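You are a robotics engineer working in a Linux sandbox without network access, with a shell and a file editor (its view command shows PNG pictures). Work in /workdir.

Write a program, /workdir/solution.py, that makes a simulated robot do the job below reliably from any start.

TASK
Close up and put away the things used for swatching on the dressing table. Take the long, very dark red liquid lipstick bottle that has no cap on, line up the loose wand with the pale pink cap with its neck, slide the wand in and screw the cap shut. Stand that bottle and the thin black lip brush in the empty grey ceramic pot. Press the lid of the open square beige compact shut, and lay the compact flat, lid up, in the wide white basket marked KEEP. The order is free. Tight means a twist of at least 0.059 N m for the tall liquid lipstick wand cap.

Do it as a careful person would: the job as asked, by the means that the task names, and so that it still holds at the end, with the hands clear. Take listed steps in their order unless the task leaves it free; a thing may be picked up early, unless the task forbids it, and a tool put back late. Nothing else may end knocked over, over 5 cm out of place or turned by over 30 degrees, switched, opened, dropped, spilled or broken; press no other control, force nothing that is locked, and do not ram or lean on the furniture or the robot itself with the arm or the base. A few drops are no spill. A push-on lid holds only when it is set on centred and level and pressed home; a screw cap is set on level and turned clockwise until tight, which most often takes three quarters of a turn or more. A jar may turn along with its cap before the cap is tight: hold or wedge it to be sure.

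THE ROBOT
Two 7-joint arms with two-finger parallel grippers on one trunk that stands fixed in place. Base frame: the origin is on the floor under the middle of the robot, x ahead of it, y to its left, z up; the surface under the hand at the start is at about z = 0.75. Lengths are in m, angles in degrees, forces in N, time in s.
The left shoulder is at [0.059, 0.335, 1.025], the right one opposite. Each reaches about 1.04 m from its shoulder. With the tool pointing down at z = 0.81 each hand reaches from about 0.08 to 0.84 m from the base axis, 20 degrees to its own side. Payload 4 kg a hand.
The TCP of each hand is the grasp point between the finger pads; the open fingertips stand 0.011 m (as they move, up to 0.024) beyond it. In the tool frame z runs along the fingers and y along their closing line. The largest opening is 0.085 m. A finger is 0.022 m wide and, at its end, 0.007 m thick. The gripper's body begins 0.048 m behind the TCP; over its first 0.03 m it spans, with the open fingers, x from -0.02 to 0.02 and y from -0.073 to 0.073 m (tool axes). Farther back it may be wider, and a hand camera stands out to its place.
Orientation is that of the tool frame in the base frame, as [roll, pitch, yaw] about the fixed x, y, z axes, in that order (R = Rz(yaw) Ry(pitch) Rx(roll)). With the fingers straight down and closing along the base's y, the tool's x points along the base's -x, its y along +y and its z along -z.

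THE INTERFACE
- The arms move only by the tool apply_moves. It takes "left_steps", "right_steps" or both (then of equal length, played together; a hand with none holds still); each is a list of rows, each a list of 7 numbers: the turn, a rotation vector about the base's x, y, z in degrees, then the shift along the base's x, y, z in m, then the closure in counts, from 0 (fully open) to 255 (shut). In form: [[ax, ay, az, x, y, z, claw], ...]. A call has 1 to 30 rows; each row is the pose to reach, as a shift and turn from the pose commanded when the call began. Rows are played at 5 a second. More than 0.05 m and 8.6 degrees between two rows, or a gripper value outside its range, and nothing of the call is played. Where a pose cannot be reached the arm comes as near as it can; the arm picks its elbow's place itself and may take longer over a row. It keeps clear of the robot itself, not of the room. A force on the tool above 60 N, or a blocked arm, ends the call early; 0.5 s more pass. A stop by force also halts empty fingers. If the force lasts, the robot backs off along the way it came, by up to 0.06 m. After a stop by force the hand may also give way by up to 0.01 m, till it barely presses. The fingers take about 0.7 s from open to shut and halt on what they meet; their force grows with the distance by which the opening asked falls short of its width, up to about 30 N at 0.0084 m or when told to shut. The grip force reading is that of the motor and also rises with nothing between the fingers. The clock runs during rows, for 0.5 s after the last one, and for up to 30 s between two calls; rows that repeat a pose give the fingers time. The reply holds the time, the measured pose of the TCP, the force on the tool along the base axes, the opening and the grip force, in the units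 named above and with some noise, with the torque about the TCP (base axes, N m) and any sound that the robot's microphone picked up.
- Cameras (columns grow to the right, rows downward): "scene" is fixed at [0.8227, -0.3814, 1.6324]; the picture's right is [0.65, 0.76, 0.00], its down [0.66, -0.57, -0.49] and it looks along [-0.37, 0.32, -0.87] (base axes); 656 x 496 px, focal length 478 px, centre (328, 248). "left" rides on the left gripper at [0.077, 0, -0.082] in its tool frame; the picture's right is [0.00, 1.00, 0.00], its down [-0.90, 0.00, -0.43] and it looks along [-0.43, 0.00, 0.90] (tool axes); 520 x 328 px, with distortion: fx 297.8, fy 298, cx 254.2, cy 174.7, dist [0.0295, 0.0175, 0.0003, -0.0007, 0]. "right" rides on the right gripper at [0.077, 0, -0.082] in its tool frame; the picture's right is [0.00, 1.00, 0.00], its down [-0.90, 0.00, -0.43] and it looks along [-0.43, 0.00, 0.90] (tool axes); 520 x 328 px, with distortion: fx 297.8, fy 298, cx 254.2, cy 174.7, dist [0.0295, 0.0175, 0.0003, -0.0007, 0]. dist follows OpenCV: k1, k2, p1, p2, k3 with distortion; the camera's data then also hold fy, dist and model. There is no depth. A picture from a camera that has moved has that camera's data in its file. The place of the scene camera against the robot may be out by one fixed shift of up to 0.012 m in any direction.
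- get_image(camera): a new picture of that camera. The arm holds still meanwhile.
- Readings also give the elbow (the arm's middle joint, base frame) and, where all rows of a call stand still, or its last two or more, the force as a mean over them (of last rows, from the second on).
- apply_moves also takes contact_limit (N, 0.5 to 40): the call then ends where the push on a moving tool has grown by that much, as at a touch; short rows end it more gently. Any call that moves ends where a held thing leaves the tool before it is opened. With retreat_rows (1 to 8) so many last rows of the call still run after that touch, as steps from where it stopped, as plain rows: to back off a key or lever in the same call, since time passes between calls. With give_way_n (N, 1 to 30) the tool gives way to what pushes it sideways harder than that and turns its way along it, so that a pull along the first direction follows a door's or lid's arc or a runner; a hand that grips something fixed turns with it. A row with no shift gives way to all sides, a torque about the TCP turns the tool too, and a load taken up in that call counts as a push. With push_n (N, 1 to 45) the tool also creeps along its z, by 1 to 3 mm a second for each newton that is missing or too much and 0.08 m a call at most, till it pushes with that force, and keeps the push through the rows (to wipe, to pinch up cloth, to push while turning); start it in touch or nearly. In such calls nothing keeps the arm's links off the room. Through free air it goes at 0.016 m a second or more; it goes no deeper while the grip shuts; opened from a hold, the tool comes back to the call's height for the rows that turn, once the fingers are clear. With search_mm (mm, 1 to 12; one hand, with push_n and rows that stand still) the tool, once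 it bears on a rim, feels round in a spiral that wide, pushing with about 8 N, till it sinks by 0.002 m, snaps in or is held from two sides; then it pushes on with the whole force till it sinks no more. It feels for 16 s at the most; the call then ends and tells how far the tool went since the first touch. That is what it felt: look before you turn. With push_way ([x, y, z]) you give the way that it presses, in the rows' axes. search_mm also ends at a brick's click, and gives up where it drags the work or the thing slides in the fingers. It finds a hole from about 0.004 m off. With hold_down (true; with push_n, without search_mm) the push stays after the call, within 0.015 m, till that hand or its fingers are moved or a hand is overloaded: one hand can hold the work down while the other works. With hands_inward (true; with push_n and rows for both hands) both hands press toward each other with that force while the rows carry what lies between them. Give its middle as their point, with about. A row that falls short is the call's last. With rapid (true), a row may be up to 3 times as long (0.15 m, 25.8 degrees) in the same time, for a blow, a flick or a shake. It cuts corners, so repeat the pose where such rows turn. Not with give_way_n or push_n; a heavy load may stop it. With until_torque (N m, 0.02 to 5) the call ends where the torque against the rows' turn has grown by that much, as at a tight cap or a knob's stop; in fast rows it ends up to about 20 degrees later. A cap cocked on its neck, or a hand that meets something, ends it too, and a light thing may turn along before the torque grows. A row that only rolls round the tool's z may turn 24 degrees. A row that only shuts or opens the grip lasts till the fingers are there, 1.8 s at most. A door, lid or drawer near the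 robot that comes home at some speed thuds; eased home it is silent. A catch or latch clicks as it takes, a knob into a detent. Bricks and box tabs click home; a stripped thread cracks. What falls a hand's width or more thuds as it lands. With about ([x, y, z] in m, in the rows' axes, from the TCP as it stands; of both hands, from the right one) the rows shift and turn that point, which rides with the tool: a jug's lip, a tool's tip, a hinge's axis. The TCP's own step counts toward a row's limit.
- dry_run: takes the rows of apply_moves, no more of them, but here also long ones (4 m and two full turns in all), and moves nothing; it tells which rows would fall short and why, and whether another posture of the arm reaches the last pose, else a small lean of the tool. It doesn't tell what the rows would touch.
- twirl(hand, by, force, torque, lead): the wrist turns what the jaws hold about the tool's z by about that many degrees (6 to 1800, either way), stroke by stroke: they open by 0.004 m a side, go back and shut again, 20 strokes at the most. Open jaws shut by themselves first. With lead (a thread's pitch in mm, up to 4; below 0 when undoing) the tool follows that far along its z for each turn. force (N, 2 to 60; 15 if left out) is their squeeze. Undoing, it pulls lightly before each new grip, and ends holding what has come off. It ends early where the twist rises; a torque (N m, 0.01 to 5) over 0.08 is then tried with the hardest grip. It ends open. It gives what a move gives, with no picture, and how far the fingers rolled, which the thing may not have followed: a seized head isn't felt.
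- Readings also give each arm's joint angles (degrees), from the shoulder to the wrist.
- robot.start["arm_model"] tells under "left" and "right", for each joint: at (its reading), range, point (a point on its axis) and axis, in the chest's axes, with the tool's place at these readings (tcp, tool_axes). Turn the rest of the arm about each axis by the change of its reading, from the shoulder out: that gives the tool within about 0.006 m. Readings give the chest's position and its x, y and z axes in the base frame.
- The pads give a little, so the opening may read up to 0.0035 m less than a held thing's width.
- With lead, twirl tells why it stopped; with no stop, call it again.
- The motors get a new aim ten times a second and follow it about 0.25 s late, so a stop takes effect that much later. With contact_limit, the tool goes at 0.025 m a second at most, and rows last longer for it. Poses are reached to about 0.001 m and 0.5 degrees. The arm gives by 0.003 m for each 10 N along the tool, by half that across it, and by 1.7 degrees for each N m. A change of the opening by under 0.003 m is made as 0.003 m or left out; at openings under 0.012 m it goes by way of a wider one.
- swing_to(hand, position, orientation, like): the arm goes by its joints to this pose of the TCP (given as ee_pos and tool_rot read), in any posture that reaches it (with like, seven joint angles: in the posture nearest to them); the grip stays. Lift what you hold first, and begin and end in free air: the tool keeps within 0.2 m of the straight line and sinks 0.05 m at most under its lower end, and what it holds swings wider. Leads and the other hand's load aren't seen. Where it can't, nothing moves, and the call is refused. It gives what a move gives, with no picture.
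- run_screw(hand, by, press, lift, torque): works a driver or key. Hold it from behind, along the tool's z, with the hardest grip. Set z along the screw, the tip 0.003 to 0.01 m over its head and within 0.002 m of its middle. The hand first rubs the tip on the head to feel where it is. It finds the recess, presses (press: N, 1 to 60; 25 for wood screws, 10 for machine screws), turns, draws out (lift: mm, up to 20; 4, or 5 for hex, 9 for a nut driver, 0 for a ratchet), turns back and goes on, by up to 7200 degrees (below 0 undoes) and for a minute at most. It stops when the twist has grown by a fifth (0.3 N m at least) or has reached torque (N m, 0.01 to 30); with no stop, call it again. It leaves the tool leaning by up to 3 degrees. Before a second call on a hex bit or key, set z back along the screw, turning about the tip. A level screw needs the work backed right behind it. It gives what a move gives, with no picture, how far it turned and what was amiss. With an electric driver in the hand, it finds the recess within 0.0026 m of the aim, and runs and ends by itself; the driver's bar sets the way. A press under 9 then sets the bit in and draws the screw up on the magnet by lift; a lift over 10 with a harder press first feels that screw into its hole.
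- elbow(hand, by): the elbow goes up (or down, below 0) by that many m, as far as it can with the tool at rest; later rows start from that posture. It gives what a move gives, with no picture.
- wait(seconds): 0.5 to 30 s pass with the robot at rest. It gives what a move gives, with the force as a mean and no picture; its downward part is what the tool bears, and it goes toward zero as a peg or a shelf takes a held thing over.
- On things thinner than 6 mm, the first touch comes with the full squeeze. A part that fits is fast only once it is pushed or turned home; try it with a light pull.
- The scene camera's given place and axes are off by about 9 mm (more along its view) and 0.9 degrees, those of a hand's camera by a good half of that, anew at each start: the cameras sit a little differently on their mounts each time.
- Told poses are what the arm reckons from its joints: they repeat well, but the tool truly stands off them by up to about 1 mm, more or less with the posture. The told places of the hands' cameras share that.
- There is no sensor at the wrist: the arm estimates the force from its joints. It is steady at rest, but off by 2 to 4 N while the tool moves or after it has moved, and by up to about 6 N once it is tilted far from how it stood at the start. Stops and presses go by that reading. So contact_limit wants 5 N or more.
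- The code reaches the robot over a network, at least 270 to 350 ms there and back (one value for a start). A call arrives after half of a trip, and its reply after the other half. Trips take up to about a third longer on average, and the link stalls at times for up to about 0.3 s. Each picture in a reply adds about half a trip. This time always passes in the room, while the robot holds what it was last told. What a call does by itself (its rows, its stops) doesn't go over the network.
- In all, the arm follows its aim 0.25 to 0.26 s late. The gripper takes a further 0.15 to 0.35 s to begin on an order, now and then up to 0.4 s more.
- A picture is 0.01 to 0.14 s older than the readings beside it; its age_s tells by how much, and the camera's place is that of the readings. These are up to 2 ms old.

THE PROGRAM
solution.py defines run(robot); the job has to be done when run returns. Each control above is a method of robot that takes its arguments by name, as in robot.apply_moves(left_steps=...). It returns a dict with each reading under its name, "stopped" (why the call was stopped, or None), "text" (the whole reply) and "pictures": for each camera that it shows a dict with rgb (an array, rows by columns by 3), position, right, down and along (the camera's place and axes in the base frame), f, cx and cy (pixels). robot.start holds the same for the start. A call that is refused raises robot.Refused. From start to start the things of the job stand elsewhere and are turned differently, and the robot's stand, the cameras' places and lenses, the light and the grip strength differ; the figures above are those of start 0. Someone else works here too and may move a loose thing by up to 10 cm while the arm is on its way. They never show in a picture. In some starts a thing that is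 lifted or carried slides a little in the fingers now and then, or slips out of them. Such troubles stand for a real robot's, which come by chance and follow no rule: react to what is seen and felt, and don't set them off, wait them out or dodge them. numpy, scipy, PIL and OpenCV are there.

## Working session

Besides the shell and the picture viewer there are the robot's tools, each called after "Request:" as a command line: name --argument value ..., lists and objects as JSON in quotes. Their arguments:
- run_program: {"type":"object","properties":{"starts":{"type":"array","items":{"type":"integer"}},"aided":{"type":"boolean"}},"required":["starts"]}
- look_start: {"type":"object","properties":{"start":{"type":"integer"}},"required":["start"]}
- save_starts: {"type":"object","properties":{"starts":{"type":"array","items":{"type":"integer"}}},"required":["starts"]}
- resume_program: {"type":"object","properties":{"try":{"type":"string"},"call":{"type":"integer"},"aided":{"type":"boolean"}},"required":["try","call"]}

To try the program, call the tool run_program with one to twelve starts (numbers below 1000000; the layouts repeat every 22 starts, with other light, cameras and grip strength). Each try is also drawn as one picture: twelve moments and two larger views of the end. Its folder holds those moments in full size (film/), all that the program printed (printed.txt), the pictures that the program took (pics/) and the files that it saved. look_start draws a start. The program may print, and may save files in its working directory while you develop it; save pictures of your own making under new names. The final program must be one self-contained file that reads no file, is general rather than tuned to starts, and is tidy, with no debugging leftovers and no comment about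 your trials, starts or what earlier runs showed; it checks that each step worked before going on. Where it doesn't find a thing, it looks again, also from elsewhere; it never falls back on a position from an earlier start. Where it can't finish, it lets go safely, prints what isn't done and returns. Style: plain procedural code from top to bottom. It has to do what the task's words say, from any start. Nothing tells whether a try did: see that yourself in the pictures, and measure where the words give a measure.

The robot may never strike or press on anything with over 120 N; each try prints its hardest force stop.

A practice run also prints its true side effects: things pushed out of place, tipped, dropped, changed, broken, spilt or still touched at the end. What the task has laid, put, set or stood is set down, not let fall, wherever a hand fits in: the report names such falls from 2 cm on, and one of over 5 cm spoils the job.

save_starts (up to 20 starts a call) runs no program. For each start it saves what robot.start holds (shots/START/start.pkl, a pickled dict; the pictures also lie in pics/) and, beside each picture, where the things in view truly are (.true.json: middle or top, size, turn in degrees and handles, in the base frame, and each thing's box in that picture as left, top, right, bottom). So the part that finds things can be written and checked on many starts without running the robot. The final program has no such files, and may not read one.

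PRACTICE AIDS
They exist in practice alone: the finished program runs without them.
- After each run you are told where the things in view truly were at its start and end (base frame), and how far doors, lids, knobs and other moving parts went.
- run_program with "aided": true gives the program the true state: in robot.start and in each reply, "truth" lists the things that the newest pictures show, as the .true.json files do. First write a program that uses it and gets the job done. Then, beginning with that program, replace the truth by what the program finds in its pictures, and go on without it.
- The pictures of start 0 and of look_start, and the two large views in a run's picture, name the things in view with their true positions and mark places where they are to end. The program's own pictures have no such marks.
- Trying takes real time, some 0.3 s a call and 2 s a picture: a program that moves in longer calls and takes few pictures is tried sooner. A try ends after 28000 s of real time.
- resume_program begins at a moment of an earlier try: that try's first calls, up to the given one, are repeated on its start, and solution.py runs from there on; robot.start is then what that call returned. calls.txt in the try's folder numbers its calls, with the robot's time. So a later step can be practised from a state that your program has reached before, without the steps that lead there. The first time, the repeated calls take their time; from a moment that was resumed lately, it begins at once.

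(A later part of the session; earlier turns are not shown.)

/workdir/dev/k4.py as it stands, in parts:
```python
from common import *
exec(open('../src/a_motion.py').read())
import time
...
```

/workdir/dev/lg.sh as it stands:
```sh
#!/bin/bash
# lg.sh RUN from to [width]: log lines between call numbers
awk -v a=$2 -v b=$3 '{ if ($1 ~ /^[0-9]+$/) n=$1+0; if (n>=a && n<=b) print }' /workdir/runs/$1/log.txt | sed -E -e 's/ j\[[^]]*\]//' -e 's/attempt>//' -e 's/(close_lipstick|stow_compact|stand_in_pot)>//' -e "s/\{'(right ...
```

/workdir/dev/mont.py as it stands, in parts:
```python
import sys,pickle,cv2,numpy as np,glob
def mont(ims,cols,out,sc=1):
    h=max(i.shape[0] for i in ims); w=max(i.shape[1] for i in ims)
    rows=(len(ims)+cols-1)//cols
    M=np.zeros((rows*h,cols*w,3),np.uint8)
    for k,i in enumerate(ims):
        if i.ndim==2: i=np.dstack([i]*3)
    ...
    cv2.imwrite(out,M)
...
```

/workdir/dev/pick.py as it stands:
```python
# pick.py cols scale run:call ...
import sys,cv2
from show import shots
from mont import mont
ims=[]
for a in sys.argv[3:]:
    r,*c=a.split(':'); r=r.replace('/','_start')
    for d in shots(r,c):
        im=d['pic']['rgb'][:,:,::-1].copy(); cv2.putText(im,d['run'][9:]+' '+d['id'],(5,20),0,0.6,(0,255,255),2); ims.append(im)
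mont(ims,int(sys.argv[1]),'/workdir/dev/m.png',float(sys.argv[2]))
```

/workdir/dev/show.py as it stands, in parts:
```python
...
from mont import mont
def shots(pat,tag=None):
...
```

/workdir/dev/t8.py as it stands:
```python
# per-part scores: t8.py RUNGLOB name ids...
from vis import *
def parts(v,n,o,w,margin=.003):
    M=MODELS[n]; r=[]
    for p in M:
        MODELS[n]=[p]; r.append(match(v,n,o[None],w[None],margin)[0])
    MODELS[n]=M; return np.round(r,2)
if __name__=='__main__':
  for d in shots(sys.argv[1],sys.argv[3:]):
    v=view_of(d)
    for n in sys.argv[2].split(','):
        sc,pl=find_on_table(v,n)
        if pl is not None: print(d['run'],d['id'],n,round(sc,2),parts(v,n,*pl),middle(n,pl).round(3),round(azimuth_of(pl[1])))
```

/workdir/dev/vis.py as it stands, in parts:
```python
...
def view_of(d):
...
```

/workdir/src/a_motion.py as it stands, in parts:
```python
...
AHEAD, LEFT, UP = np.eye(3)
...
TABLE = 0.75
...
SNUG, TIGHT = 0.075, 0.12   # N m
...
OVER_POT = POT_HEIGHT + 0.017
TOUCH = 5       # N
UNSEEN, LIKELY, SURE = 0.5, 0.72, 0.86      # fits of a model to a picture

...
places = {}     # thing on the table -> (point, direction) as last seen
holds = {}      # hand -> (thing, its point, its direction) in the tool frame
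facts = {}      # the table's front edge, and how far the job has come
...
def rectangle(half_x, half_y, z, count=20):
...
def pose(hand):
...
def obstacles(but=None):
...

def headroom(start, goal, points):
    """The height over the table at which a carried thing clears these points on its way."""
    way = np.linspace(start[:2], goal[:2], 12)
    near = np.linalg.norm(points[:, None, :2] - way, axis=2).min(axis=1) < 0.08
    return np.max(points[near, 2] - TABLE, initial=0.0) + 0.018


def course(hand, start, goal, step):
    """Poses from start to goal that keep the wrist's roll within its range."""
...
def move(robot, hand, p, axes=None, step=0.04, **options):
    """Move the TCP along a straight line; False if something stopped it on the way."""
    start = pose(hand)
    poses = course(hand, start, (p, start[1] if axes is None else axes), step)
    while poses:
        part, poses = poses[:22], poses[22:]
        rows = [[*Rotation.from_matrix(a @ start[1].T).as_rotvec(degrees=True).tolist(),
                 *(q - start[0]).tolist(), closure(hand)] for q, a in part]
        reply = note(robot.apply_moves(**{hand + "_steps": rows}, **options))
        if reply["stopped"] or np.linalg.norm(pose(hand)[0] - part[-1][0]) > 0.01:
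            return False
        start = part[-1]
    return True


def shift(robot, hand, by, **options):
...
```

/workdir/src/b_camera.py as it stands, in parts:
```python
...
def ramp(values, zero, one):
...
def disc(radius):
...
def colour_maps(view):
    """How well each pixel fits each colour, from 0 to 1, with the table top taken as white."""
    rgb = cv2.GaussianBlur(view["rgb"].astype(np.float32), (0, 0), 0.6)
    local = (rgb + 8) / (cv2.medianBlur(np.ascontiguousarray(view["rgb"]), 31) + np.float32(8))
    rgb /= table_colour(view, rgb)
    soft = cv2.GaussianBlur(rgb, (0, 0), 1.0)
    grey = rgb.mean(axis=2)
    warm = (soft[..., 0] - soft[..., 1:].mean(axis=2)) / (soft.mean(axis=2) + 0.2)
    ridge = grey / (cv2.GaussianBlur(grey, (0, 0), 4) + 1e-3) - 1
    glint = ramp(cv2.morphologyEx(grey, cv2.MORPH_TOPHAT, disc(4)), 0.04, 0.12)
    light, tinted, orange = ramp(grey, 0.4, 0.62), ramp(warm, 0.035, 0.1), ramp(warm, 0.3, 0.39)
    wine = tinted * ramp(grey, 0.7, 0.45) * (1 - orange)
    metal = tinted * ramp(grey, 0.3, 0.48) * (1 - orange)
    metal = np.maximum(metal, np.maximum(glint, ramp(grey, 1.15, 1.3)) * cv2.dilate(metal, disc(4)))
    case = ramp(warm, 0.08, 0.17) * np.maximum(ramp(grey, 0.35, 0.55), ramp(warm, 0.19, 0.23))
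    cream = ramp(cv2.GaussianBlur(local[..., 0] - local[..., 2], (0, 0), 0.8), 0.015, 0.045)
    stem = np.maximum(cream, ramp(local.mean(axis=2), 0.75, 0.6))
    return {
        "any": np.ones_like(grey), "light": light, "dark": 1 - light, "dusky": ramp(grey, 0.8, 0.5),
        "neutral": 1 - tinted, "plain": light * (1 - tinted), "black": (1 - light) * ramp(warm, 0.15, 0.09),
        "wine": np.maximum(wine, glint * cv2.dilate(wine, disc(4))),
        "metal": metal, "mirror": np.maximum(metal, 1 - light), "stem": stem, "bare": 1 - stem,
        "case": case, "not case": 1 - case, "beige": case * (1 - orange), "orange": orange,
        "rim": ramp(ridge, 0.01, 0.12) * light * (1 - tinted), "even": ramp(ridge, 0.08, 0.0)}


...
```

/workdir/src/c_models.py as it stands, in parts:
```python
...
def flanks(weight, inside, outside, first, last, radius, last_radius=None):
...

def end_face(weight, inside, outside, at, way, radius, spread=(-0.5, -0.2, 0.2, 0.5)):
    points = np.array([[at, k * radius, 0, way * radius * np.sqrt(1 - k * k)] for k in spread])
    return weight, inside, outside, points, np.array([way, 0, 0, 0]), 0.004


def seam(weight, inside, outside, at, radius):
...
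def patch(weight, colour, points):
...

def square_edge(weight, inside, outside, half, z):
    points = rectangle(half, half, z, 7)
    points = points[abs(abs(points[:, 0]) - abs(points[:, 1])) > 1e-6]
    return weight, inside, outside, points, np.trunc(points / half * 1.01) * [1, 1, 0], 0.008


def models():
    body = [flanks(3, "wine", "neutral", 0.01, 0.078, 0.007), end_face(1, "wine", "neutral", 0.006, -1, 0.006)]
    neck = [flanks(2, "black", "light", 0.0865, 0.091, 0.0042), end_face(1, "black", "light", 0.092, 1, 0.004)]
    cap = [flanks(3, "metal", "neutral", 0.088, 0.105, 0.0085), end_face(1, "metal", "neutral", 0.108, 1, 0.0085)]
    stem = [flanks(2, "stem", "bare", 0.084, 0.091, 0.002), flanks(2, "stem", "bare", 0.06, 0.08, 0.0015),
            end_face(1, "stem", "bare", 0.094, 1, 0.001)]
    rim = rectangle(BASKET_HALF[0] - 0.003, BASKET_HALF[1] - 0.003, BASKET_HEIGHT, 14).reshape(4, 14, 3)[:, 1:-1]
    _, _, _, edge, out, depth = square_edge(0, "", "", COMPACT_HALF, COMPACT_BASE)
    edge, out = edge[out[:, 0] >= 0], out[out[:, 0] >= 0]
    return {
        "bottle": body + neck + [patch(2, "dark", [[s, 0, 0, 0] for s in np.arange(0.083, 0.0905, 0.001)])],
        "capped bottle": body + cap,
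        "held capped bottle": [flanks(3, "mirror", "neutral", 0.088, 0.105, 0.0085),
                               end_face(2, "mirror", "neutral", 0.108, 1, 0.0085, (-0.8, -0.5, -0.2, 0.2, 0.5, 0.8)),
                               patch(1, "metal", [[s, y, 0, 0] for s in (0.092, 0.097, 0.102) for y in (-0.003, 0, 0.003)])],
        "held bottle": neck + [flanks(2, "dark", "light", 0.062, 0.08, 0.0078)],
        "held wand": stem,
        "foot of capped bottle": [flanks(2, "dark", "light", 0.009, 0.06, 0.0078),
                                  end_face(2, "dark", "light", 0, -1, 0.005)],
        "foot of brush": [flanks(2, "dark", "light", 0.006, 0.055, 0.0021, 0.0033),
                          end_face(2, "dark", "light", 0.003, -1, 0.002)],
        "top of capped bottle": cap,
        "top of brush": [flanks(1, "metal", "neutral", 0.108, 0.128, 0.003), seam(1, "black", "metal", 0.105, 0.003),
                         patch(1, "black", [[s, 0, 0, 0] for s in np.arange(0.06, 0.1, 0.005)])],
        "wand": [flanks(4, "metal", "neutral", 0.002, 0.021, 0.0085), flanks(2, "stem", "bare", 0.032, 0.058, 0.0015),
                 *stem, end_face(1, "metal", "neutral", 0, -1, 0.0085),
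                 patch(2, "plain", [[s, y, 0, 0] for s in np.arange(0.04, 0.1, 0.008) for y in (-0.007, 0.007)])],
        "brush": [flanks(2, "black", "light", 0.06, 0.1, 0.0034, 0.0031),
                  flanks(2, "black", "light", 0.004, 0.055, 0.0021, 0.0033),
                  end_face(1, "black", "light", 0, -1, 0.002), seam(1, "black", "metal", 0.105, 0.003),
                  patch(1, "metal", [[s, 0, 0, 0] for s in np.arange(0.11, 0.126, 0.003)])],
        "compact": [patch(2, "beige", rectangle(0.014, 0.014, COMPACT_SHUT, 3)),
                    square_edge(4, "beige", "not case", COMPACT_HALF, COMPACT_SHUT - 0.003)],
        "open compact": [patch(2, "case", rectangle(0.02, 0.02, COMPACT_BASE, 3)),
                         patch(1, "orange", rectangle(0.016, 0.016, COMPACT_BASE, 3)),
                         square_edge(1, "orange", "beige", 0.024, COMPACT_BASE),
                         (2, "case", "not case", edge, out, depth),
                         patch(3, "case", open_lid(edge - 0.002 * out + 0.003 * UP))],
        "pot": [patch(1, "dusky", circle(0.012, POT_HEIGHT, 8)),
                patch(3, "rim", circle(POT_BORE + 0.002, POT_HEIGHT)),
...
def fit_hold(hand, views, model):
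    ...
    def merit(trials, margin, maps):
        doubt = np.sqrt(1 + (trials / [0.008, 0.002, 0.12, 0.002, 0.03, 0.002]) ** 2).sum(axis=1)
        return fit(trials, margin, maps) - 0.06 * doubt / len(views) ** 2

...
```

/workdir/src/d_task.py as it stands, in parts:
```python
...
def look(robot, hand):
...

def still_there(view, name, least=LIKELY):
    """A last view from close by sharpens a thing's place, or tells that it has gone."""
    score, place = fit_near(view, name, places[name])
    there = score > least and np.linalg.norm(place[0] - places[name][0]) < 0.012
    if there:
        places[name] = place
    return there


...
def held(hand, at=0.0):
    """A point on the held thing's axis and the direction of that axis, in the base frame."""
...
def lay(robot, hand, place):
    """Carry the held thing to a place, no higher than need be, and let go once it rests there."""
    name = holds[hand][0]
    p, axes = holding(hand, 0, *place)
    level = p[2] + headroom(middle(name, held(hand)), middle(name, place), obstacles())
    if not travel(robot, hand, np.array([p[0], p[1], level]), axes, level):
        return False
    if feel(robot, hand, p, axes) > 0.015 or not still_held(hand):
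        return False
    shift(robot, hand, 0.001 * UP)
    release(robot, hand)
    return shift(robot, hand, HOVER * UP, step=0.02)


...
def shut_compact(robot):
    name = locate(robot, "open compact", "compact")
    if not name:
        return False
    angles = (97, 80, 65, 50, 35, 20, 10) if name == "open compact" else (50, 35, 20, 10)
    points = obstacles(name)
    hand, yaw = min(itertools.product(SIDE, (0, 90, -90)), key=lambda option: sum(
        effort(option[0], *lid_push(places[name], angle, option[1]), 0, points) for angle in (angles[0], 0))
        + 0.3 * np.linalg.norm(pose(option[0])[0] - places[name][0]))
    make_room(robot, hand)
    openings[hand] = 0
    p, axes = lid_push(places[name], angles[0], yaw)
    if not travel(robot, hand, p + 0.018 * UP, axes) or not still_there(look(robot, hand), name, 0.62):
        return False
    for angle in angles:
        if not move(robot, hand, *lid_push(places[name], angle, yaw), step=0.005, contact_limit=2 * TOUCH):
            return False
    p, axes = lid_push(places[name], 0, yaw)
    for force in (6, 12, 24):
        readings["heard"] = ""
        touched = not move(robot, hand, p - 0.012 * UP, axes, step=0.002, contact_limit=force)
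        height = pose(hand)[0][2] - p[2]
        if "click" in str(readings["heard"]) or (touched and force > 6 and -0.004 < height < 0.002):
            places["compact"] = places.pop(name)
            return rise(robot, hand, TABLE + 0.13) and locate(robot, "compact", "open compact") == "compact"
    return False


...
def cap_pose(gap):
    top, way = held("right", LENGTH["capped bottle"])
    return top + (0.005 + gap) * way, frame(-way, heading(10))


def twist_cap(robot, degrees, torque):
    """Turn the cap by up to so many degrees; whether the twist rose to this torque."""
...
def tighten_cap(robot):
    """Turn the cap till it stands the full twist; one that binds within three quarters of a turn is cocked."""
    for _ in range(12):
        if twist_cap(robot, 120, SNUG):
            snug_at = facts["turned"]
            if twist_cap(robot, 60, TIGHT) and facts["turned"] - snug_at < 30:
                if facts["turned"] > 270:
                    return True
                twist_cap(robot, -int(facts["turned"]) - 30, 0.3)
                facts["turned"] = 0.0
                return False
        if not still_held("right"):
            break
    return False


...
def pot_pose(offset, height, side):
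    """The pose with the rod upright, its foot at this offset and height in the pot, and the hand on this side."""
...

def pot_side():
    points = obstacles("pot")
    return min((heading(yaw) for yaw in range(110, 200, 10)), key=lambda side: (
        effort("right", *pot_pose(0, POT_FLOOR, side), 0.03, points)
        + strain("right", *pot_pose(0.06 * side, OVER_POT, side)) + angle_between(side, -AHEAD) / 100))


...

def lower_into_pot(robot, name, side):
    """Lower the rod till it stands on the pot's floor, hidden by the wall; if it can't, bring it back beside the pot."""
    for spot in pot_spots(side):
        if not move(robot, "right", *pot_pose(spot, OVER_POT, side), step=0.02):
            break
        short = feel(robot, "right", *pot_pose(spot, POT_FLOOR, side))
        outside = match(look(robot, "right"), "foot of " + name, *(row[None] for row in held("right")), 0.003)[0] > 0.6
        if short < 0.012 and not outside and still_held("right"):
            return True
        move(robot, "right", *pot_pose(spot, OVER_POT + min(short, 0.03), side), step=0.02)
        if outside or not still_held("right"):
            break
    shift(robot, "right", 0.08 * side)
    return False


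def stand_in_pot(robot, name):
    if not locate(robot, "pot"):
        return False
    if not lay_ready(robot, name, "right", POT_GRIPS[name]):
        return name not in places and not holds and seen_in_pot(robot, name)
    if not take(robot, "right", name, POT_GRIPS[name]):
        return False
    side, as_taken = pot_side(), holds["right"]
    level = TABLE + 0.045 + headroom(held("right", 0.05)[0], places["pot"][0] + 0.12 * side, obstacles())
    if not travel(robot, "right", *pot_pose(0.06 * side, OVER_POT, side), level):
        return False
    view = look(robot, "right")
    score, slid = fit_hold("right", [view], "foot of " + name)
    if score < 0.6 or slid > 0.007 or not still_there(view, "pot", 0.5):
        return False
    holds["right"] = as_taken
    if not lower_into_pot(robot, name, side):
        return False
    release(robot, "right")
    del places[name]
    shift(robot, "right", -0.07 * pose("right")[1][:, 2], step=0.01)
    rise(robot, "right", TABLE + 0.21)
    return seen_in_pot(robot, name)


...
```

View /workdir/dev/m.png

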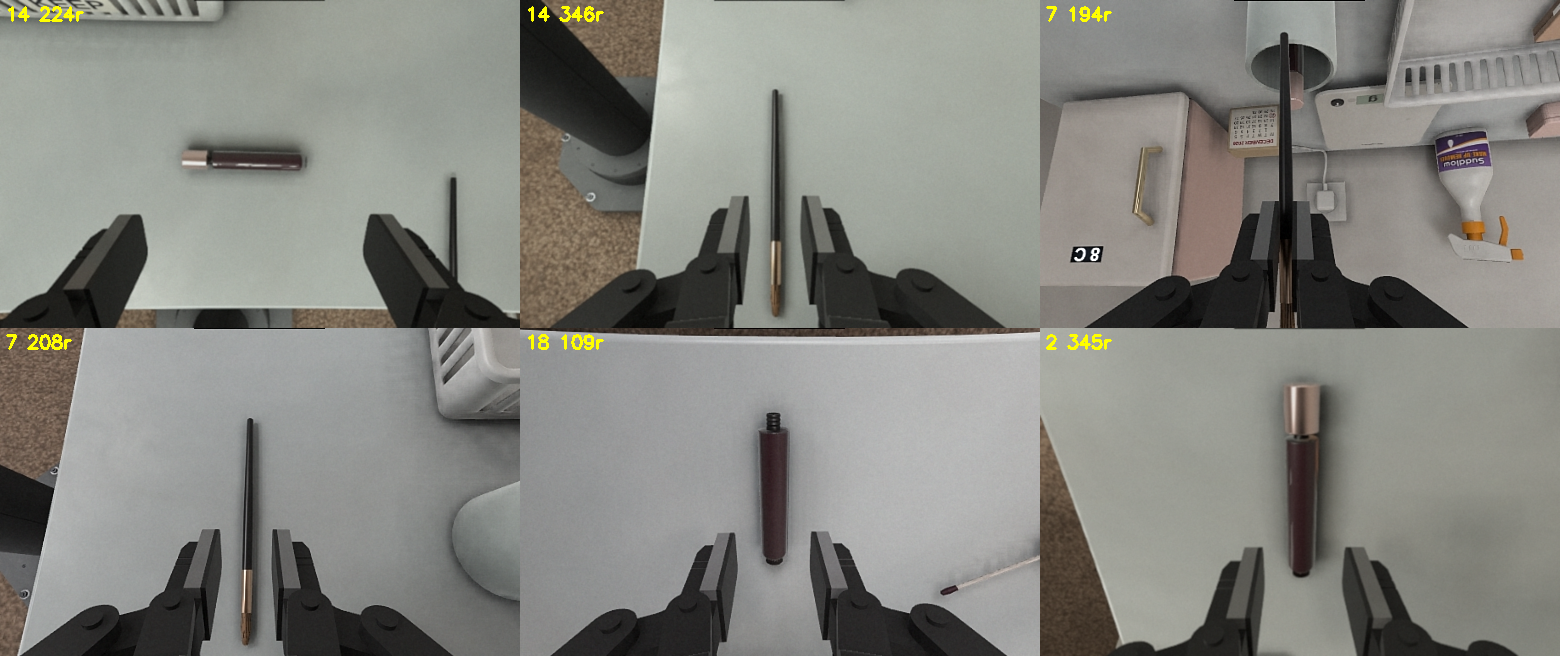

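```bash
cd /workdir/dev && for r in 1 21 14; do echo == $r; grep -E "screw_cap" ../runs/015_start$r/log.txt | grep -E "^ *[0-9]+ t[0-9]+ (twirl)? l" | sed -E "s/^ *([0-9]+) t[0-9]+ (twirl)?.* j(\[[^]]*\]).*/\1\2\3/; s/twirl/T/" | tr '\n' ' ' | cut -c1-1300; echo; done; ./lg.sh 015_start14 336 346 | cut -c1-200 | grep -v LOC; python3 pick.py 3 1 015/14:346:359:367:375; grep -E "PIC.*still_there" ../runs/015_start14/log.txt | cut -c1-4 | tail -9 | tr '\n' ' '
```

```text
== 1
107[30,19,0,113,-47,32,24] 110[38,31,10,99,-40,45,-11] 113[38,36,6,101,-45,38,-6] 114[38,35,6,101,-45,38,-7] 115[39,36,8,101,-46,39,-6] 116[39,36,8,101,-46,39,-6] 117[39,36,8,101,-46,39,-6] 118T[12,41,-33,100,-1,28,75] 119[32,36,-2,101,-38,35,-12] 120T[9,43,-38,100,7,29,69] 121[27,36,-8,100,-32,33,-17] 122T[7,44,-41,100,12,29,64] 123[25,37,-12,100,-28,32,-20] 124T[6,44,-43,100,14,29,63] 125[24,37,-13,100,-27,32,-22] 126T[23,37,-16,100,-23,32,-14] 127[24,37,-14,101,-27,31,-21] 128T[22,37,-16,100,-23,32,-14] 129[22,37,-16,100,-23,32,-14] 130[22,31,-13,100,-25,38,-22] 

== 21
106[-7,39,-51,95,11,33,-20] 109[6,46,-37,79,5,48,-43] 112[10,50,-35,80,7,43,-45] 113[10,50,-35,80,7,44,-45] 114[10,50,-35,80,7,43,-45] 115[10,50,-35,80,7,43,-45] 116[10,50,-35,79,7,43,-45] 117T[2,57,-53,79,28,47,59] 118[15,48,-24,79,-6,44,-35] 119T[4,55,-48,79,22,46,64] 120[19,46,-17,79,-13,44,-30] 121T[5,53,-44,79,17,44,67] 122[21,46,-14,80,-17,45,-27] 123T[6,53,-42,79,14,44,69] 124[22,46,-11,80,-19,45,-26] 125T[21,46,-14,79,-16,46,-16] 126[22,46,-11,80,-19,45,-25] 127T[21,46,-14,80,-16,44,-17] 128[21,46,-14,80,-16,44,-17] 129[20,41,-11,79,-19,51,-26] 

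== 14
105[-2,31,-43,102,-1,29,-16] 108[10,40,-30,89,-4,42,-37] 111[14,40,-27,88,-3,42,-41] 114[19,44,-24,89,-1,36,-43] 115[19,44,-24,89,-1,36,-43] 116[19,44,-24,89,-1,36,-43] 117[20,44,-23,89,-1,37,-44] 118[18,44,-25,89,-2,36,-42] 119T[18,44,-25,89,-2,36,-41] 120[19,44,-24,88,-2,37,-43] 121T[17,45,-28,88,4,37,-26] 122[20,44,-23,88,-2,37,-42] 123T[22,43,-18,88,-8,38,-55] 124[22,43,-18,88,-8,38,-55] 125[18,39,-23,88,-4,43,-41] 149[13,38,-24,90,-10,42,-33] 152[18,43,-22,90,-9,37,-35] 153[18,43,-22,89,-9,37,-35] 154[18,43,-22,89,-9,36,-35] 155[18,43,-22,90,-9,36,-35] 156[18,43,-22,89,-9,36,-35] 157T[18,43,-21,90,-9,36,-35] 158[19,43,-21,89,-9,36,-35] 159T[13,46,-31,89,2,36,15] 160[22,42,-15,89,-16,37,-30] 161T[22,42,-16,89,-15,37,-28] 162[22,42,-16,90,-16,37,-29] 163T[22,42,-16,90,-16,37,-29] 164[22,42,-15,89,-16,37,-29] 165T[37,41,9,90,-40,44,-103] 166[37,41,9,90,-40,44,-103] 167[22,37,-12,89,-20,44,-27] 191[21,37,-12,89,-20,45,-25] 194[22,42,-13,90,-22,38,-24] 195[22,41,-13,90,-22,38,-24] 196[22,42,-13,90,-22,38,-24] 197[22,42,-13,90,-22,37,-24] 198[23,42,-13,90,-22,38,-24] 199T[21,43,-17,89,-17,38,-11] 200[23,42,-13,89,-22,38,-24] 201T[14,45,-28,89,-4,36,21] 202[23,42,-12,89,-21,38,-24] 203T[21,43,-17,89,-16,38,-10] 204[23,42,-13,90,-22,38,-24] 205T[23,42,-12,90,-22,38,-23] 206[23,42,-1

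336 t806 r lay_ready>lay_aside>lay>travel>rise p[.4005,-.2805,.7932] F[1.7,2.2,-.3] w.0065/39.6 {'stops so far': 1} brush((.403,-.281,.771),-90.0,90)
337 t810 r lay_ready>lay_aside>lay>travel p[.4417,-.304,.7935] F[1.2,.5,-.7] w.0065/39.5 {'stops so far': 1} brush((.442,-.302,.772),.0,90)
338 t811 r lay_ready>lay_aside>lay>feel p[.4398,-.3028,.7838] F[3.3,.4,-.9] w.0065/39.0 {'stops so far': 1} brush((.44,-.301,.762),.0,90)
339 t814 r lay_ready>lay_aside>lay>feel p[.4415,-.303,.775] F[2.1,1.4,1.4] w.0065/39.8 STOP:F7 {'stops so far': 1} brush((.442,-.301,.753),.0,90)
 = feel (.,right,[.441,-.3036,.7752],.) -> -.0002 
340 t815 r lay_ready>lay_aside>lay p[.4406,-.304,.776] F[2.3,1.5,.1] w.0065/39.4 {'stops so far': 1} brush((.441,-.302,.754),.0,90)
341 t816 r lay_ready>lay_aside>lay>release>set_fingers p[.4408,-.3039,.7759] F[2.4,1.5,.1] w.018/.1 {'right_mean force': [2.37, 1.47, .11], 'stops so far': 1} brush((.441,-.302,.753),.0,90)
342 t818 r lay_ready>lay_aside>lay p[.4409,-.3037,.8362] F[1.3,-.1,-2.7] w.018/.0 {'stops so far': 1}
 = lay (.,right,([.441,-.226,.7535],[-.0,-1.0,.0])) -> True 
 = lay_ready (.,brush,right,(.1040,-1,40)) -> True 
343 t820 r take>travel>rise p[.4411,-.3031,.8797] F[1.3,1.3,-2.0] w.0221/.1 {'stops so far': 1}
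344 t822 r take>travel p[.4409,-.3395,.8808] F[3.0,1.7,1.1] w.0221/.2 {'stops so far': 1}
345 t823 r take>travel p[.4404,-.3382,.8346] F[2.9,1.3,1.5] w.0221/.0 {'stops so far': 1}
346 PIC right take 
 = fit_near (.,brush,([.4403,-.2264,.7535],[.0035,-1.0,.0])) -> (.9232,([.441,-.2269,.7535],[.026,-.9997,.0]))
 = still_there (.,brush) -> True 
```

```bash
cd /workdir/dev && sed -i "s#-e 's/  +/ /g'#-e \"s/\\\\{[^}]*'stops so far': [0-9]+\\\\}//\" -e 's/  +/ /g'#" lg.sh; ./lg.sh 015_start14 347 363 | cut -c1-200 | grep -vE "LOC|best_of"; python3 t8.py 015_start14 brush 363 371 379; python3 pick.py 3 1 015/14:363:371:379
```

```text
347 t826 r take p[.4442,-.34,.8057] F[2.8,1.8,1.4] w.0221/.1 
348 t828 r take>feel p[.444,-.3393,.7846] F[1.7,1.4,-.5] w.0221/.1 
349 t830 r take>feel p[.4443,-.3394,.7756] F[2.6,1.1,-2.0] w.0221/.1 STOP:F7 
 = feel (.,right,[.444,-.3393,.7755],.) -> .0001 
350 t832 r take p[.4435,-.3393,.7771] F[3.0,1.9,-1.6] w.0221/.2 
351 t833 r take>set_fingers p[.4437,-.3391,.7771] F[2.9,2.1,-1.7] w.0065/40.4 brush((.442,-.302,.753),4.0,90)
 = take (.,right,brush,(.1040,-1,40)) -> True 
352 t834 r travel>rise p[.4434,-.3389,.8125] F[3.4,2.3,-1.7] w.0065/40.1 brush((.441,-.302,.789),4.0,90)
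353 t839 r travel p[.6178,-.316,.9543] F[1.2,2.2,.0] w.0/32.4 STOP:stopped in row 17 (right hand): the held thing left the tool brush((.539,-.35,.753),-120.0,90)
 = stand_in_pot (.,brush) -> False 
354 t840 r free_hands>release>set_fingers p[.6179,-.3159,.9543] F[1.4,1.9,.0] w.018/.1 brush((.505,-.403,.753),-125.0,90)
359 t850 r lay_ready>locate>look_down>travel p[.6009,-.251,1.0432] F[3.2,1.0,-.6] w.0848/.1 
360 PIC right lay_ready>locate>look_down 
361 t854 r lay_ready>locate>look_down>travel p[.4004,-.2495,1.0428] F[2.9,.0,.2] w.0848/.0 
362 PIC right lay_ready>locate>look_down Traceback (most recent call last):
  File "/workdir/dev/pick.py", line 10, in <module>
    mont(ims,int(sys.argv[1]),'/workdir/dev/m.png',float(sys.argv[2]))
    ~~~~^^^^^^^^^^^^^^^^^^^^^^^^^^^^^^^^^^^^^^^^^^^^^^^^^^^^^^^^^^^^^^
  File "/workdir/dev/mont.py", line 3, in mont
    h=max(i.shape[0] for i in ims); w=max(i.shape[1] for i in ims)
ValueError: max() iterable argument is empty
```

View /workdir/dev/m.png

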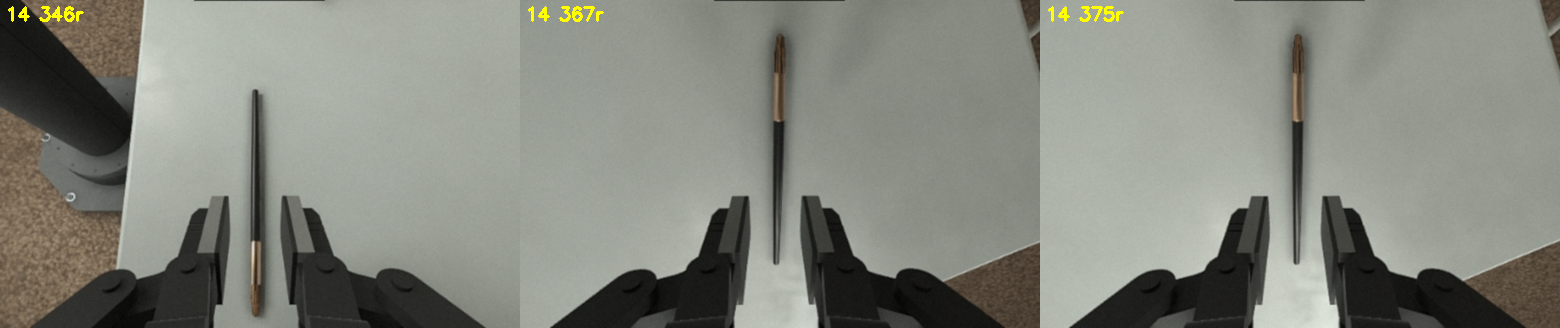

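```bash
cd /workdir/dev && for a in "2 91 94" "2 394 396" "18 38 41" "18 95 97"; do set -- $a; echo == $1; ./lg.sh 015_start$1 $2 $3 | grep -v "^ =" | sed -E 's/ F\[[^]]*\]//; s/stopped in row/row/; s/: the held thing left the tool//' | cut -c1-190; done; python3 t8.py 015_start14 brush 367 375; cat > t9.py <<'E'
# show colour maps: t9.py run:call ... -- maps
from vis import *
i=sys.argv.index('--'); ims=[]
for a in sys.argv[1:i]:
    r,*c=a.split(':')
    for d in shots(r.replace('/','_start'),c):
        v=view_of(d); row=[v['rgb'][:,:,::-1]]+[cv2.cvtColor((np.nan_to_num(v['colours'][k],nan=.5)*255).astype(np.uint8),cv2.COLOR_GRAY2BGR) for k in sys.argv[i+1:]]
        ims+= [x[:,225:290] for x in row]
cv2.imwrite('m.png',cv2.resize(np.hstack(ims),None,fx=2,fy=2,interpolation=cv2.INTER_NEAREST))
E
python3 t9.py 015/14:367:346 015/7:208:194 -- black light
```

```text
== 2
 91 t177 l travel>rise p[.4969,.2327,.7934] w.0168/44.7 wand((.536,.256,.775),-59.0,90)
 92 t178 l travel p[.4755,.1554,.8198] w.0/36.0 STOP:row 5 (left hand); wand((.55,.168,.759),82.0,90)
 93 t180 l free_hands>release>set_fingers p[.4756,.1551,.8201] w.0281/.1 wand((.55,.166,.759),82.0,90)
 94 t181 l free_hands>make_room>park>travel>rise p[.4756,.1549,.8805] w.0281/.1 
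== 2
394 t966 r take>set_fingers p[.4909,-.0758,.7767] w.0168/44.8 bot((.542,-.104,.759),-119.0,90) wand((.53,-.097,.759),-114.0,90)
395 t967 r travel>rise p[.4913,-.0755,.8128] w.0/34.6 STOP:row 2 (right hand); bot((.542,-.105,.758),-121.0,90) wand((.531,-.099,.758),-120.0,90)
396 t968 r free_hands>release>set_fingers p[.4913,-.0754,.8129] w.0281/.1 
== 18
 38 t92 l take>set_fingers p[.652,-.1263,.7692] w.068/21.1 cmp((.65,-.124,.754),118.0,0)
 39 t95 l lay>travel>rise p[.6526,-.1261,.8596] w.0/15.3 STOP:row 5 (left hand); cmp((.651,-.129,.754),105.0,0)
 40 t96 l free_hands>release>set_fingers p[.6525,-.1261,.8595] w.0788/.1 
 41 t98 l free_hands>rise p[.6518,-.1255,.8797] w.0788/.0 
== 18
 95 t194 r travel>rise p[.4864,.1494,.7932] w.0167/.4 bot((.484,.15,.773),-90.0,90)
 96 t195 r travel p[.4875,.1463,.7933] w.0/16.9 STOP:row 1 (right hand); bot((.485,.146,.759),-90.0,90)
 97 t196 r free_hands>release>set_fingers p[.4872,.1464,.7934] w.0279/.1 
015_start14 367r brush 0.6 [1.   0.73 0.07 0.85 0.94] [ 0.503 -0.406  0.754] -35
015_start14 375r brush 0.67 [1.   0.74 0.14 0.89 0.89] [ 0.503 -0.406  0.754] -35
```

View /workdir/dev/m.png

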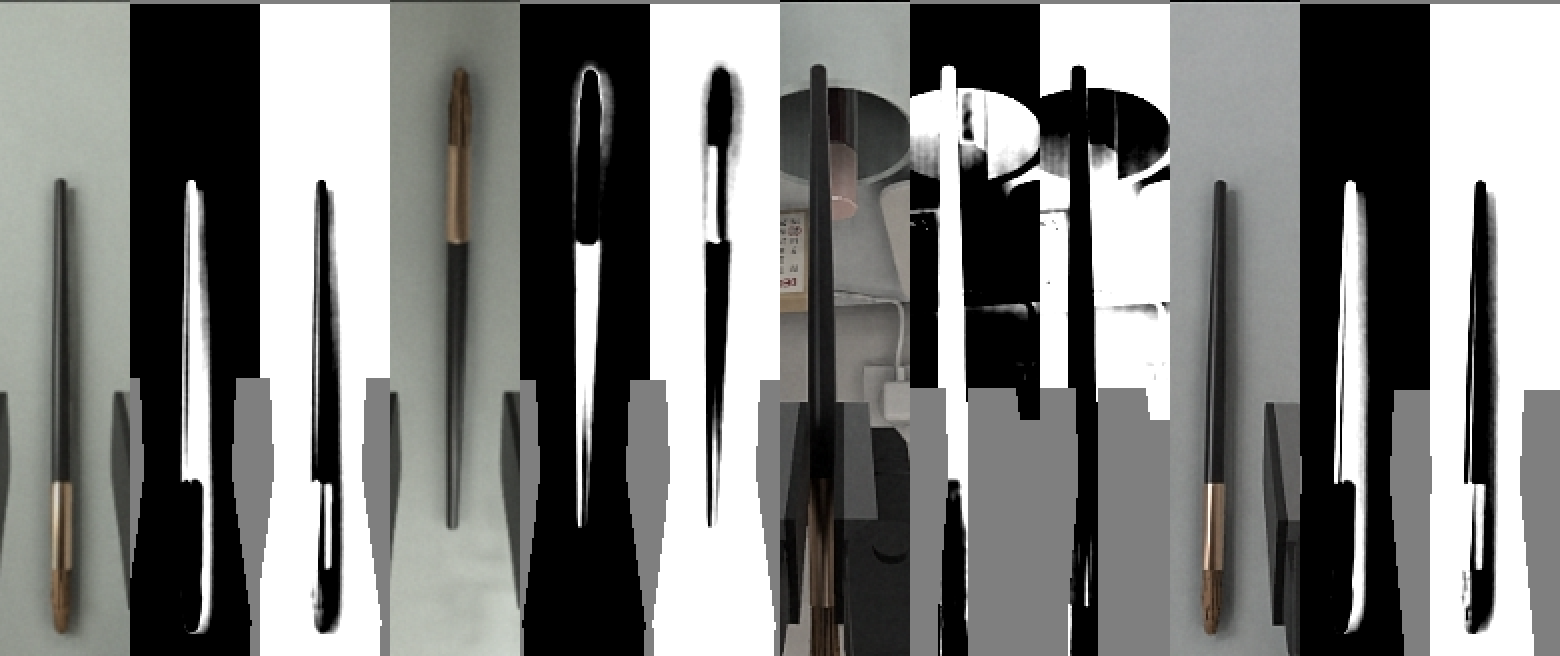

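```bash
cd /workdir && python3 - <<'E'
s=open('src/b_camera.py').read()
s=s.replace('''    light, tinted, orange =''','''    glare = ramp(cv2.morphologyEx(grey, cv2.MORPH_TOPHAT, np.ones((45, 45))), 0.12, 0.25) * ramp(grey, 1.05, 1.2)
    matt, darkest = cv2.morphologyEx(grey, cv2.MORPH_OPEN, disc(3)), cv2.erode(grey, disc(8))
    ink = ramp(matt - darkest, 0.22, 0.12) * ramp(darkest, 0.62, 0.45) * ramp(warm, 0.15, 0.09)
    light, tinted, orange =''')
s=s.replace("np.maximum(glint, ramp(grey, 1.15, 1.3)) * cv2.dilate(metal, disc(4)))","np.maximum(glint, glare) * cv2.dilate(metal, disc(4)))")
s=s.replace('''        "metal": metal, "mirror": np.maximum(metal, 1 - light), "stem": stem, "bare": 1 - stem,''','''        "metal": metal, "mirror": np.max([metal, glare, 1 - light], axis=0), "dull": (1 - tinted) * (1 - glare),
        "ink": ink, "not ink": (1 - ink) * ramp(grey, 0.25, 0.45), "stem": stem, "bare": 1 - stem,''')
open('src/b_camera.py','w').write(s)

s=open('src/c_models.py').read()
s=s.replace('''    body = [flanks(3, "wine", "neutral", 0.01, 0.078, 0.007), end_face(1, "wine", "neutral", 0.006, -1, 0.006)]
''','')
a=s.index('        "bottle": body'); b=s.index('        "held bottle"')
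s=s[:a]+'''        "bottle": [flanks(3, "wine", "neutral", 0.01, 0.078, 0.007), end_face(1, "wine", "neutral", 0.006, -1, 0.006),
                   *neck, stripe(2, "dark", 0.083, 0.09), stripe(1, "neutral", 0.097, 0.105)],
        "capped bottle": [flanks(3, "wine", "neutral", 0.01, 0.076, 0.007), *cap, stripe(1, "neutral", -0.018, -0.01)],
        "held capped bottle": [flanks(3, "mirror", "dull", 0.088, 0.105, 0.0085),
                               end_face(2, "mirror", "dull", 0.108, 1, 0.0085),
                               seam(1, "dusky", "metal", 0.0855, 0.0085), stripe(1, "metal", 0.09, 0.104)],
'''+s[b:]
s=s.replace('''def square_edge(''','''def stripe(weight, colour, first, last, offsets=(0,)):
    return patch(weight, colour, [[s, y, 0, 0] for s in np.linspace(first, last, 8) for y in offsets])


def square_edge(''')
s=s.replace('''patch(1, "black", [[s, 0, 0, 0] for s in np.arange(0.06, 0.1, 0.005)])''','''stripe(1, "black", 0.06, 0.095)''')
s=s.replace('''patch(2, "plain", [[s, y, 0, 0] for s in np.arange(0.04, 0.1, 0.008) for y in (-0.007, 0.007)])''','''stripe(2, "plain", 0.04, 0.096, (-0.007, 0.007))''')
a=s.index('        "brush": [flanks'); b=s.index('        "compact": [patch')
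s=s[:a]+'''        "brush": [flanks(2, "ink", "not ink", 0.06, 0.1, 0.0034, 0.0031), *handle,
                  seam(1, "black", "metal", 0.105, 0.003), stripe(1, "metal", 0.11, 0.125),
                  stripe(1, "light", 0, 0.09, (-0.009, 0.009))],
'''+s[b:]
a=s.index('        "foot of brush"'); b=s.index('        "top of capped')
s=s[:a]+'        "foot of brush": handle,\n'+s[b:]
s=s.replace('''    rim = rectangle(''','''    handle = [flanks(2, "ink", "not ink", 0.006, 0.055, 0.0021, 0.0033), end_face(1, "dusky", "light", 0.001, -1, 0.002)]
    rim = rectangle(''')
s=s.replace('''def end_face(weight, inside, outside, at, way, radius, spread=(-0.5, -0.2, 0.2, 0.5)):
    points = np.array([[at, k * radius, 0, way * radius * np.sqrt(1 - k * k)] for k in spread])''','''def end_face(weight, inside, outside, at, way, radius):
    points = np.array([[at, k * radius, 0, way * radius * np.sqrt(1 - k * k)] for k in (-0.5, -0.2, 0.2, 0.5)])''')
s=s.replace('''        doubt = np.sqrt(1 + (trials / [0.008, 0.002, 0.12, 0.002, 0.03, 0.002]) ** 2).sum(axis=1)
''','''        squares = (trials / [0.008, 0.002, 0.12, 0.002, 0.03, 0.002]) ** 2
        doubt = np.sqrt(1 + squares[:, :3]).sum(axis=1) + squares[:, 3:].sum(axis=1) / 2
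''')
open('src/c_models.py','w').write(s)

s=open('src/a_motion.py').read()
s=s.replace("UNSEEN, LIKELY, SURE = 0.5, 0.72, 0.86 ","UNSEEN, LIKELY, SURE = 0.5, 0.72, 0.8 ")
s=s.replace('''def headroom(start, goal, points):
    """The height over the table at which a carried thing clears these points on its way."""
    way = np.linspace(start[:2], goal[:2], 12)
    near = np.linalg.norm(points[:, None, :2] - way, axis=2).min(axis=1) < 0.08''','''def headroom(start, goal, radius=0.08):
    """The height over the table at which a carried thing of this radius clears what stands on its way."""
    points, way = obstacles(), np.linspace(start[:2], goal[:2], 30)
    near = np.linalg.norm(points[:, None, :2] - way, axis=2).min(axis=1) < radius''')
s=s.replace('''    start = pose(hand)
    poses = course(''','''    start = pose(hand)
    step = min(step, 0.02) if hand in holds else step
    poses = course(''')
open('src/a_motion.py','w').write(s)

s=open('src/d_task.py').read()
s=s.replace(", obstacles())\n",")\n")
s=s.replace("def still_there(view, name, least=LIKELY):","def still_there(view, name):").replace("score > least and","score > 0.55 and").replace('name, 0.62)','name)').replace('"pot", 0.5)','"pot")')
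s=s.replace('''    return top + (0.005 + gap) * way''','''    return top + (0.009 + gap) * way''')
s=s.replace('''                twist_cap(robot, -int(facts["turned"]) - 30, 0.3)
''','''                for _ in range(int(facts["turned"] // 60) + 1):
                    twist_cap(robot, -60, 2 * TIGHT)
''')
a=s.index('    side, as_taken = pot_side()'); b=s.index('    view = look(robot, "right")\n    score, slid')
s=s[:a]+'''    side, as_taken = pot_side(), holds["right"]
    if not carry_to_pot(robot, side):
        return False
'''+s[b:]
s=s.replace('''def pot_side():''','''def beside(side):
    return 0.06 * side + 0.05 * np.cross(UP, side)


def pot_side():''').replace("pot_pose(0.06 * side, OVER_POT, side)","pot_pose(beside(side), OVER_POT, side)")
s=s.replace('''def lower_into_pot(''','''def carry_to_pot(robot, side):
    """Turn the rod upright, carry it low to the pot's side, and only there lift it above the rim."""
    start, pot = held("right", 0.05)[0] * [1, 1, 0] + TABLE * UP, places["pot"][0]
    turning, carrying = headroom(start, start, 0.09) + 0.008, headroom(start, pot + beside(side), 0.035)
    stops = [(start - pot, max(turning, carrying)), (beside(side), carrying), (beside(side), OVER_POT)]
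    return (shift(robot, "right", turning * UP)
            and all(move(robot, "right", *pot_pose(offset, height, side)) for offset, height in stops))


def lower_into_pot(''')
s=s.replace('shift(robot, "right", 0.08 * side)','shift(robot, "right", beside(side))')
open('src/d_task.py','w').write(s)
E
grep -n headroom src/d_task.py; ./build.sh; cd dev; python3 t7.py '01[345]*' screw; python3 t7.py '01[345]*' stand_in; python3 t8.py 015_start14 brush 346 367;  python3 t8.py 015_start7 brush 208;  python3 t8.py 015_start14 'capped bottle,bottle' 224 238;  python3 t4.py '012*' brush,bottle
```

```text
156:    level = p[2] + headroom(middle(name, held(hand)), middle(name, place))
433:        level = TABLE + 0.025 + headroom(pose("right")[0], spot)
436:        level = TABLE + 0.025 + headroom(held("left", 0.05)[0], spot)
488:    turning, carrying = headroom(start, start, 0.09) + 0.008, headroom(start, pot + beside(side), 0.035)
start0 130l | capped 0.77[0.82 0.45] mv1.1 e[-0.9 -4.1  1.9]
start0 110l | capped 0.81[0.57 0.4 ] mv0.2 e[-1.3 -5.3  2.8]
start3 131l | capped 0.77[0.77 0.77] mv1.8 e[ 0.4 -3.5  2.4]
start1 111l | capped 0.79[0.79 0.79] mv1.7 e[-0.9 -2.9  3.1]
start14 109l | capped 0.80[0.8  0.73] mv1.5 e[ 0.3 -3.7  2.1]
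start14 112l | capped 0.79[0.8 0.7] mv8.3 e[ 0.1 -2.5  1.8]
start14 150l | capped 0.82[0.75 0.77] mv4.1 e[-0.  -1.5  1.6]
start14 192l | capped 0.82[0.81 0.76] mv3.2 e[-0.3 -1.   0.9]
start18 143l | capped 0.85[0.36 0.19] mv1.2 e[-0.8 -3.5  0. ]
start2 158l | capped 0.78[0.75 0.81] mv1.7 e[ 0.6 -2.5  3.9]
start2 161l | capped 0.72[0.65 0.82] mv10.5 e[ 1.1 -2.6  3.5]
start2 199l | capped 0.76[0.73 0.82] mv6.0 e[-0.  -2.6  3.3]
start2 237l | capped 0.76[0.75 0.83] mv6.5 e[ 0.1 -2.4  3.2]
start2 275l | capped 0.77[0.76 0.82] mv6.5 e[ 0.2 -2.7  3.6]
start2 317l | capped 0.75[0.68 0.81] mv6.4 e[ 0.2 -0.6  2.7]
start2 355l | capped 0.79[0.77 0.83] mv6.6 e[ 1.1 -2.3  2.9]
start21 110l | capped 0.82[0.89 0.76] mv1.9 e[-1.1 -5.3  2.6]
start7 109l | capped 0.81[0.86 0.74] mv0.6 e[-1.5 -4.3  2.9]
start0 338r | brush 1.00[1.] mv2.2 e[-0.1 -0.1  1.7]
start3 293r | brush 1.00[1.] mv4.0 e[0.5 0.4 2.4]
start0 146r | capped 0.95[0.95] mv4.7 e[ 1.3 -1.2 -2.5]
start0 187r | brush 0.88[0.88] mv4.7 e[-0.4 -0.1  1.6]
start3 172r | capped 0.91[0.91] mv9.5 e[ 4.9 -1.  -4.8]
start3 212r | brush 0.86[0.86] mv5.0 e[-0.1 -0.3  3.7]
start1 155r | capped 0.91[0.91] mv3.5 e[ 3.  -0.7 -1.7]
start1 198r | brush 0.83[0.83] mv2.5 e[-0.2 -1.2  3. ]
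start18 187r | capped 0.88[0.88] mv4.4 e[ 1.9 -2.2 -1.6]
start18 229r | brush 0.76[0.76] mv3.1 e[-0.3 -0.9  2.1]
start2 413r | capped 0.91[0.91] mv6.3 e[ 2.7 -0.4 -2.6]
start2 455r | brush 0.78[0.78] mv2.1 e[0.2 1.3 3.4]
start21 154r | capped 0.89[0.89] mv6.2 e[ 2.4 -3.3 -2.6]
start21 196r | brush 0.72[0.72] mv2.7 e[-0.  -1.2  2.6]
start7 152r | capped 0.89[0.89] mv2.1 e[ 1.8 -0.4 -1.9]
start7 194r | brush 0.79[0.79] mv10.1 e[-1.4 -0.5  5.7]
start7 240r | brush 0.83[0.83] mv12.1 e[-1.3 -0.2  7. ]
015_start14 346r brush 0.71 [0.62 0.52 0.75 0.87 1.   1.  ] [ 0.443 -0.301  0.754] -89
015_start14 367r brush 0.79 [1.   0.54 0.68 0.84 0.89 1.  ] [ 0.504 -0.406  0.754] -35
015_start7 208r brush 0.95 [1.   0.89 1.   0.92 0.91 1.  ] [ 0.537 -0.095  0.754] -89
015_start14 224r capped bottle 0.97 [1.   0.93 0.99 1.  ] [ 0.494 -0.09   0.758] 88
015_start14 224r bottle 0.63 [0.56 0.99 0.51 0.48 0.78 0.77] [ 0.498 -0.102  0.758] 82
015_start14 238r capped bottle 0.95 [0.97 0.91 0.97 1.  ] [ 0.494 -0.09   0.758] 88
015_start14 238r bottle 0.72 [0.99 0.4  0.57 0.41 0.83 1.  ] [ 0.494 -0.1    0.758] -90
== brush: good 22 full 10 time 0.49/1.10 score [0.92 0.92 0.96 1.  ] err [1.7 2.6] ang [0.2 0.6] lowest [('61', '000r'), ('52', '013r'), ('48', '013r')]
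   missed: []
   false: ['62/015r v0.0 s0.75 e394 a89', '45/000r v0.3 s0.74 e402 a90', '46/011r v0.5 s0.72 e517 a90', '62/007l v0.3 s0.71 e362 a174', '63/011r v0.3 s0.70 e381 a90']
== bottle: good 32 full 26 time 0.33/0.72 score [0.93 0.98 0.99 1.  ] err [1.8 5.1] ang [0.4 1.3] lowest [('52', '013r'), ('63', '007l'), ('63', '000r')]
   missed: ['61/000r v1.0 s0.62 e1 a178', '61/013r v1.0 s0.75 e462 a94']
   false: ['49/003l v0.7 s0.90 e0 a180', '62/003l v0.7 s0.90 e1 a179', '61/000l v0.7 s0.89 e6 a178', '46/003l v0.7 s0.89 e4 a180', '48/003l v0.7 s0.89 e2 a180']
```

```bash
cd /workdir/dev && cat > t9.py <<'E'
# show colour maps: t9.py x0,x1,y0,y1,scale run:call ... -- maps
from vis import *
i=sys.argv.index('--'); ims=[]; x0,x1,y0,y1,sc=map(int,sys.argv[1].split(','))
for a in sys.argv[2:i]:
    r,*c=a.split(':')
    for d in shots(r.replace('/','_start'),c):
        v=view_of(d); row=[v['rgb'][:,:,::-1]]+[cv2.cvtColor((np.nan_to_num(v['colours'][k],nan=.5)*255).astype(np.uint8),cv2.COLOR_GRAY2BGR) for k in sys.argv[i+1:]]
        ims.append((np.vstack if y1-y0<200 else np.hstack)([x[y0:y1,x0:x1] for x in row]))
cv2.imwrite('m.png',cv2.resize(np.hstack(ims),None,fx=sc,fy=sc,interpolation=cv2.INTER_NEAREST))
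E
python3 t9.py 220,300,130,240,2 015/21:110 015/18:143 015/2:158 015/7:109 -- mirror dull metal; cp m.png m1.png; python3 t9.py 210,295,45,155,2 015/21:111 015/18:144 015/2:159 015/7:110 -- mirror dull metal; cp m.png m2.png; python3 t9.py 238,275,0,328,2 015/14:346:367 -- ink; python3 -c "
import cv2,numpy as np
I=[cv2.imread(f) for f in ('m1.png','m2.png','m.png')]; h=max(i.shape[0] for i in I)
cv2.imwrite('m.png',np.hstack([np.pad(i,((0,h-i.shape[0]),(0,0),(0,0))) for i in I]))"; python3 t8.py 012_start61 bottle 0 13;  python3 t8.py 012_start62 brush 15
```

```text
012_start61 000l bottle 0.89 [1.   0.51 0.87 0.89 0.97 1.  ] [0.438 0.055 0.758] 2
012_start61 000r bottle 0.62 [0.7  0.03 0.92 0.98 0.98 1.  ] [0.433 0.049 0.758] -2
012_start61 013r bottle 0.75 [0.6  0.67 0.86 0.59 1.   0.92] [ 0.353 -0.405  0.758] 86
012_start62 015r brush 0.75 [0.81 0.85 0.84 0.51 0.51 1.  ] [ 0.826 -0.308  0.754] -91
```

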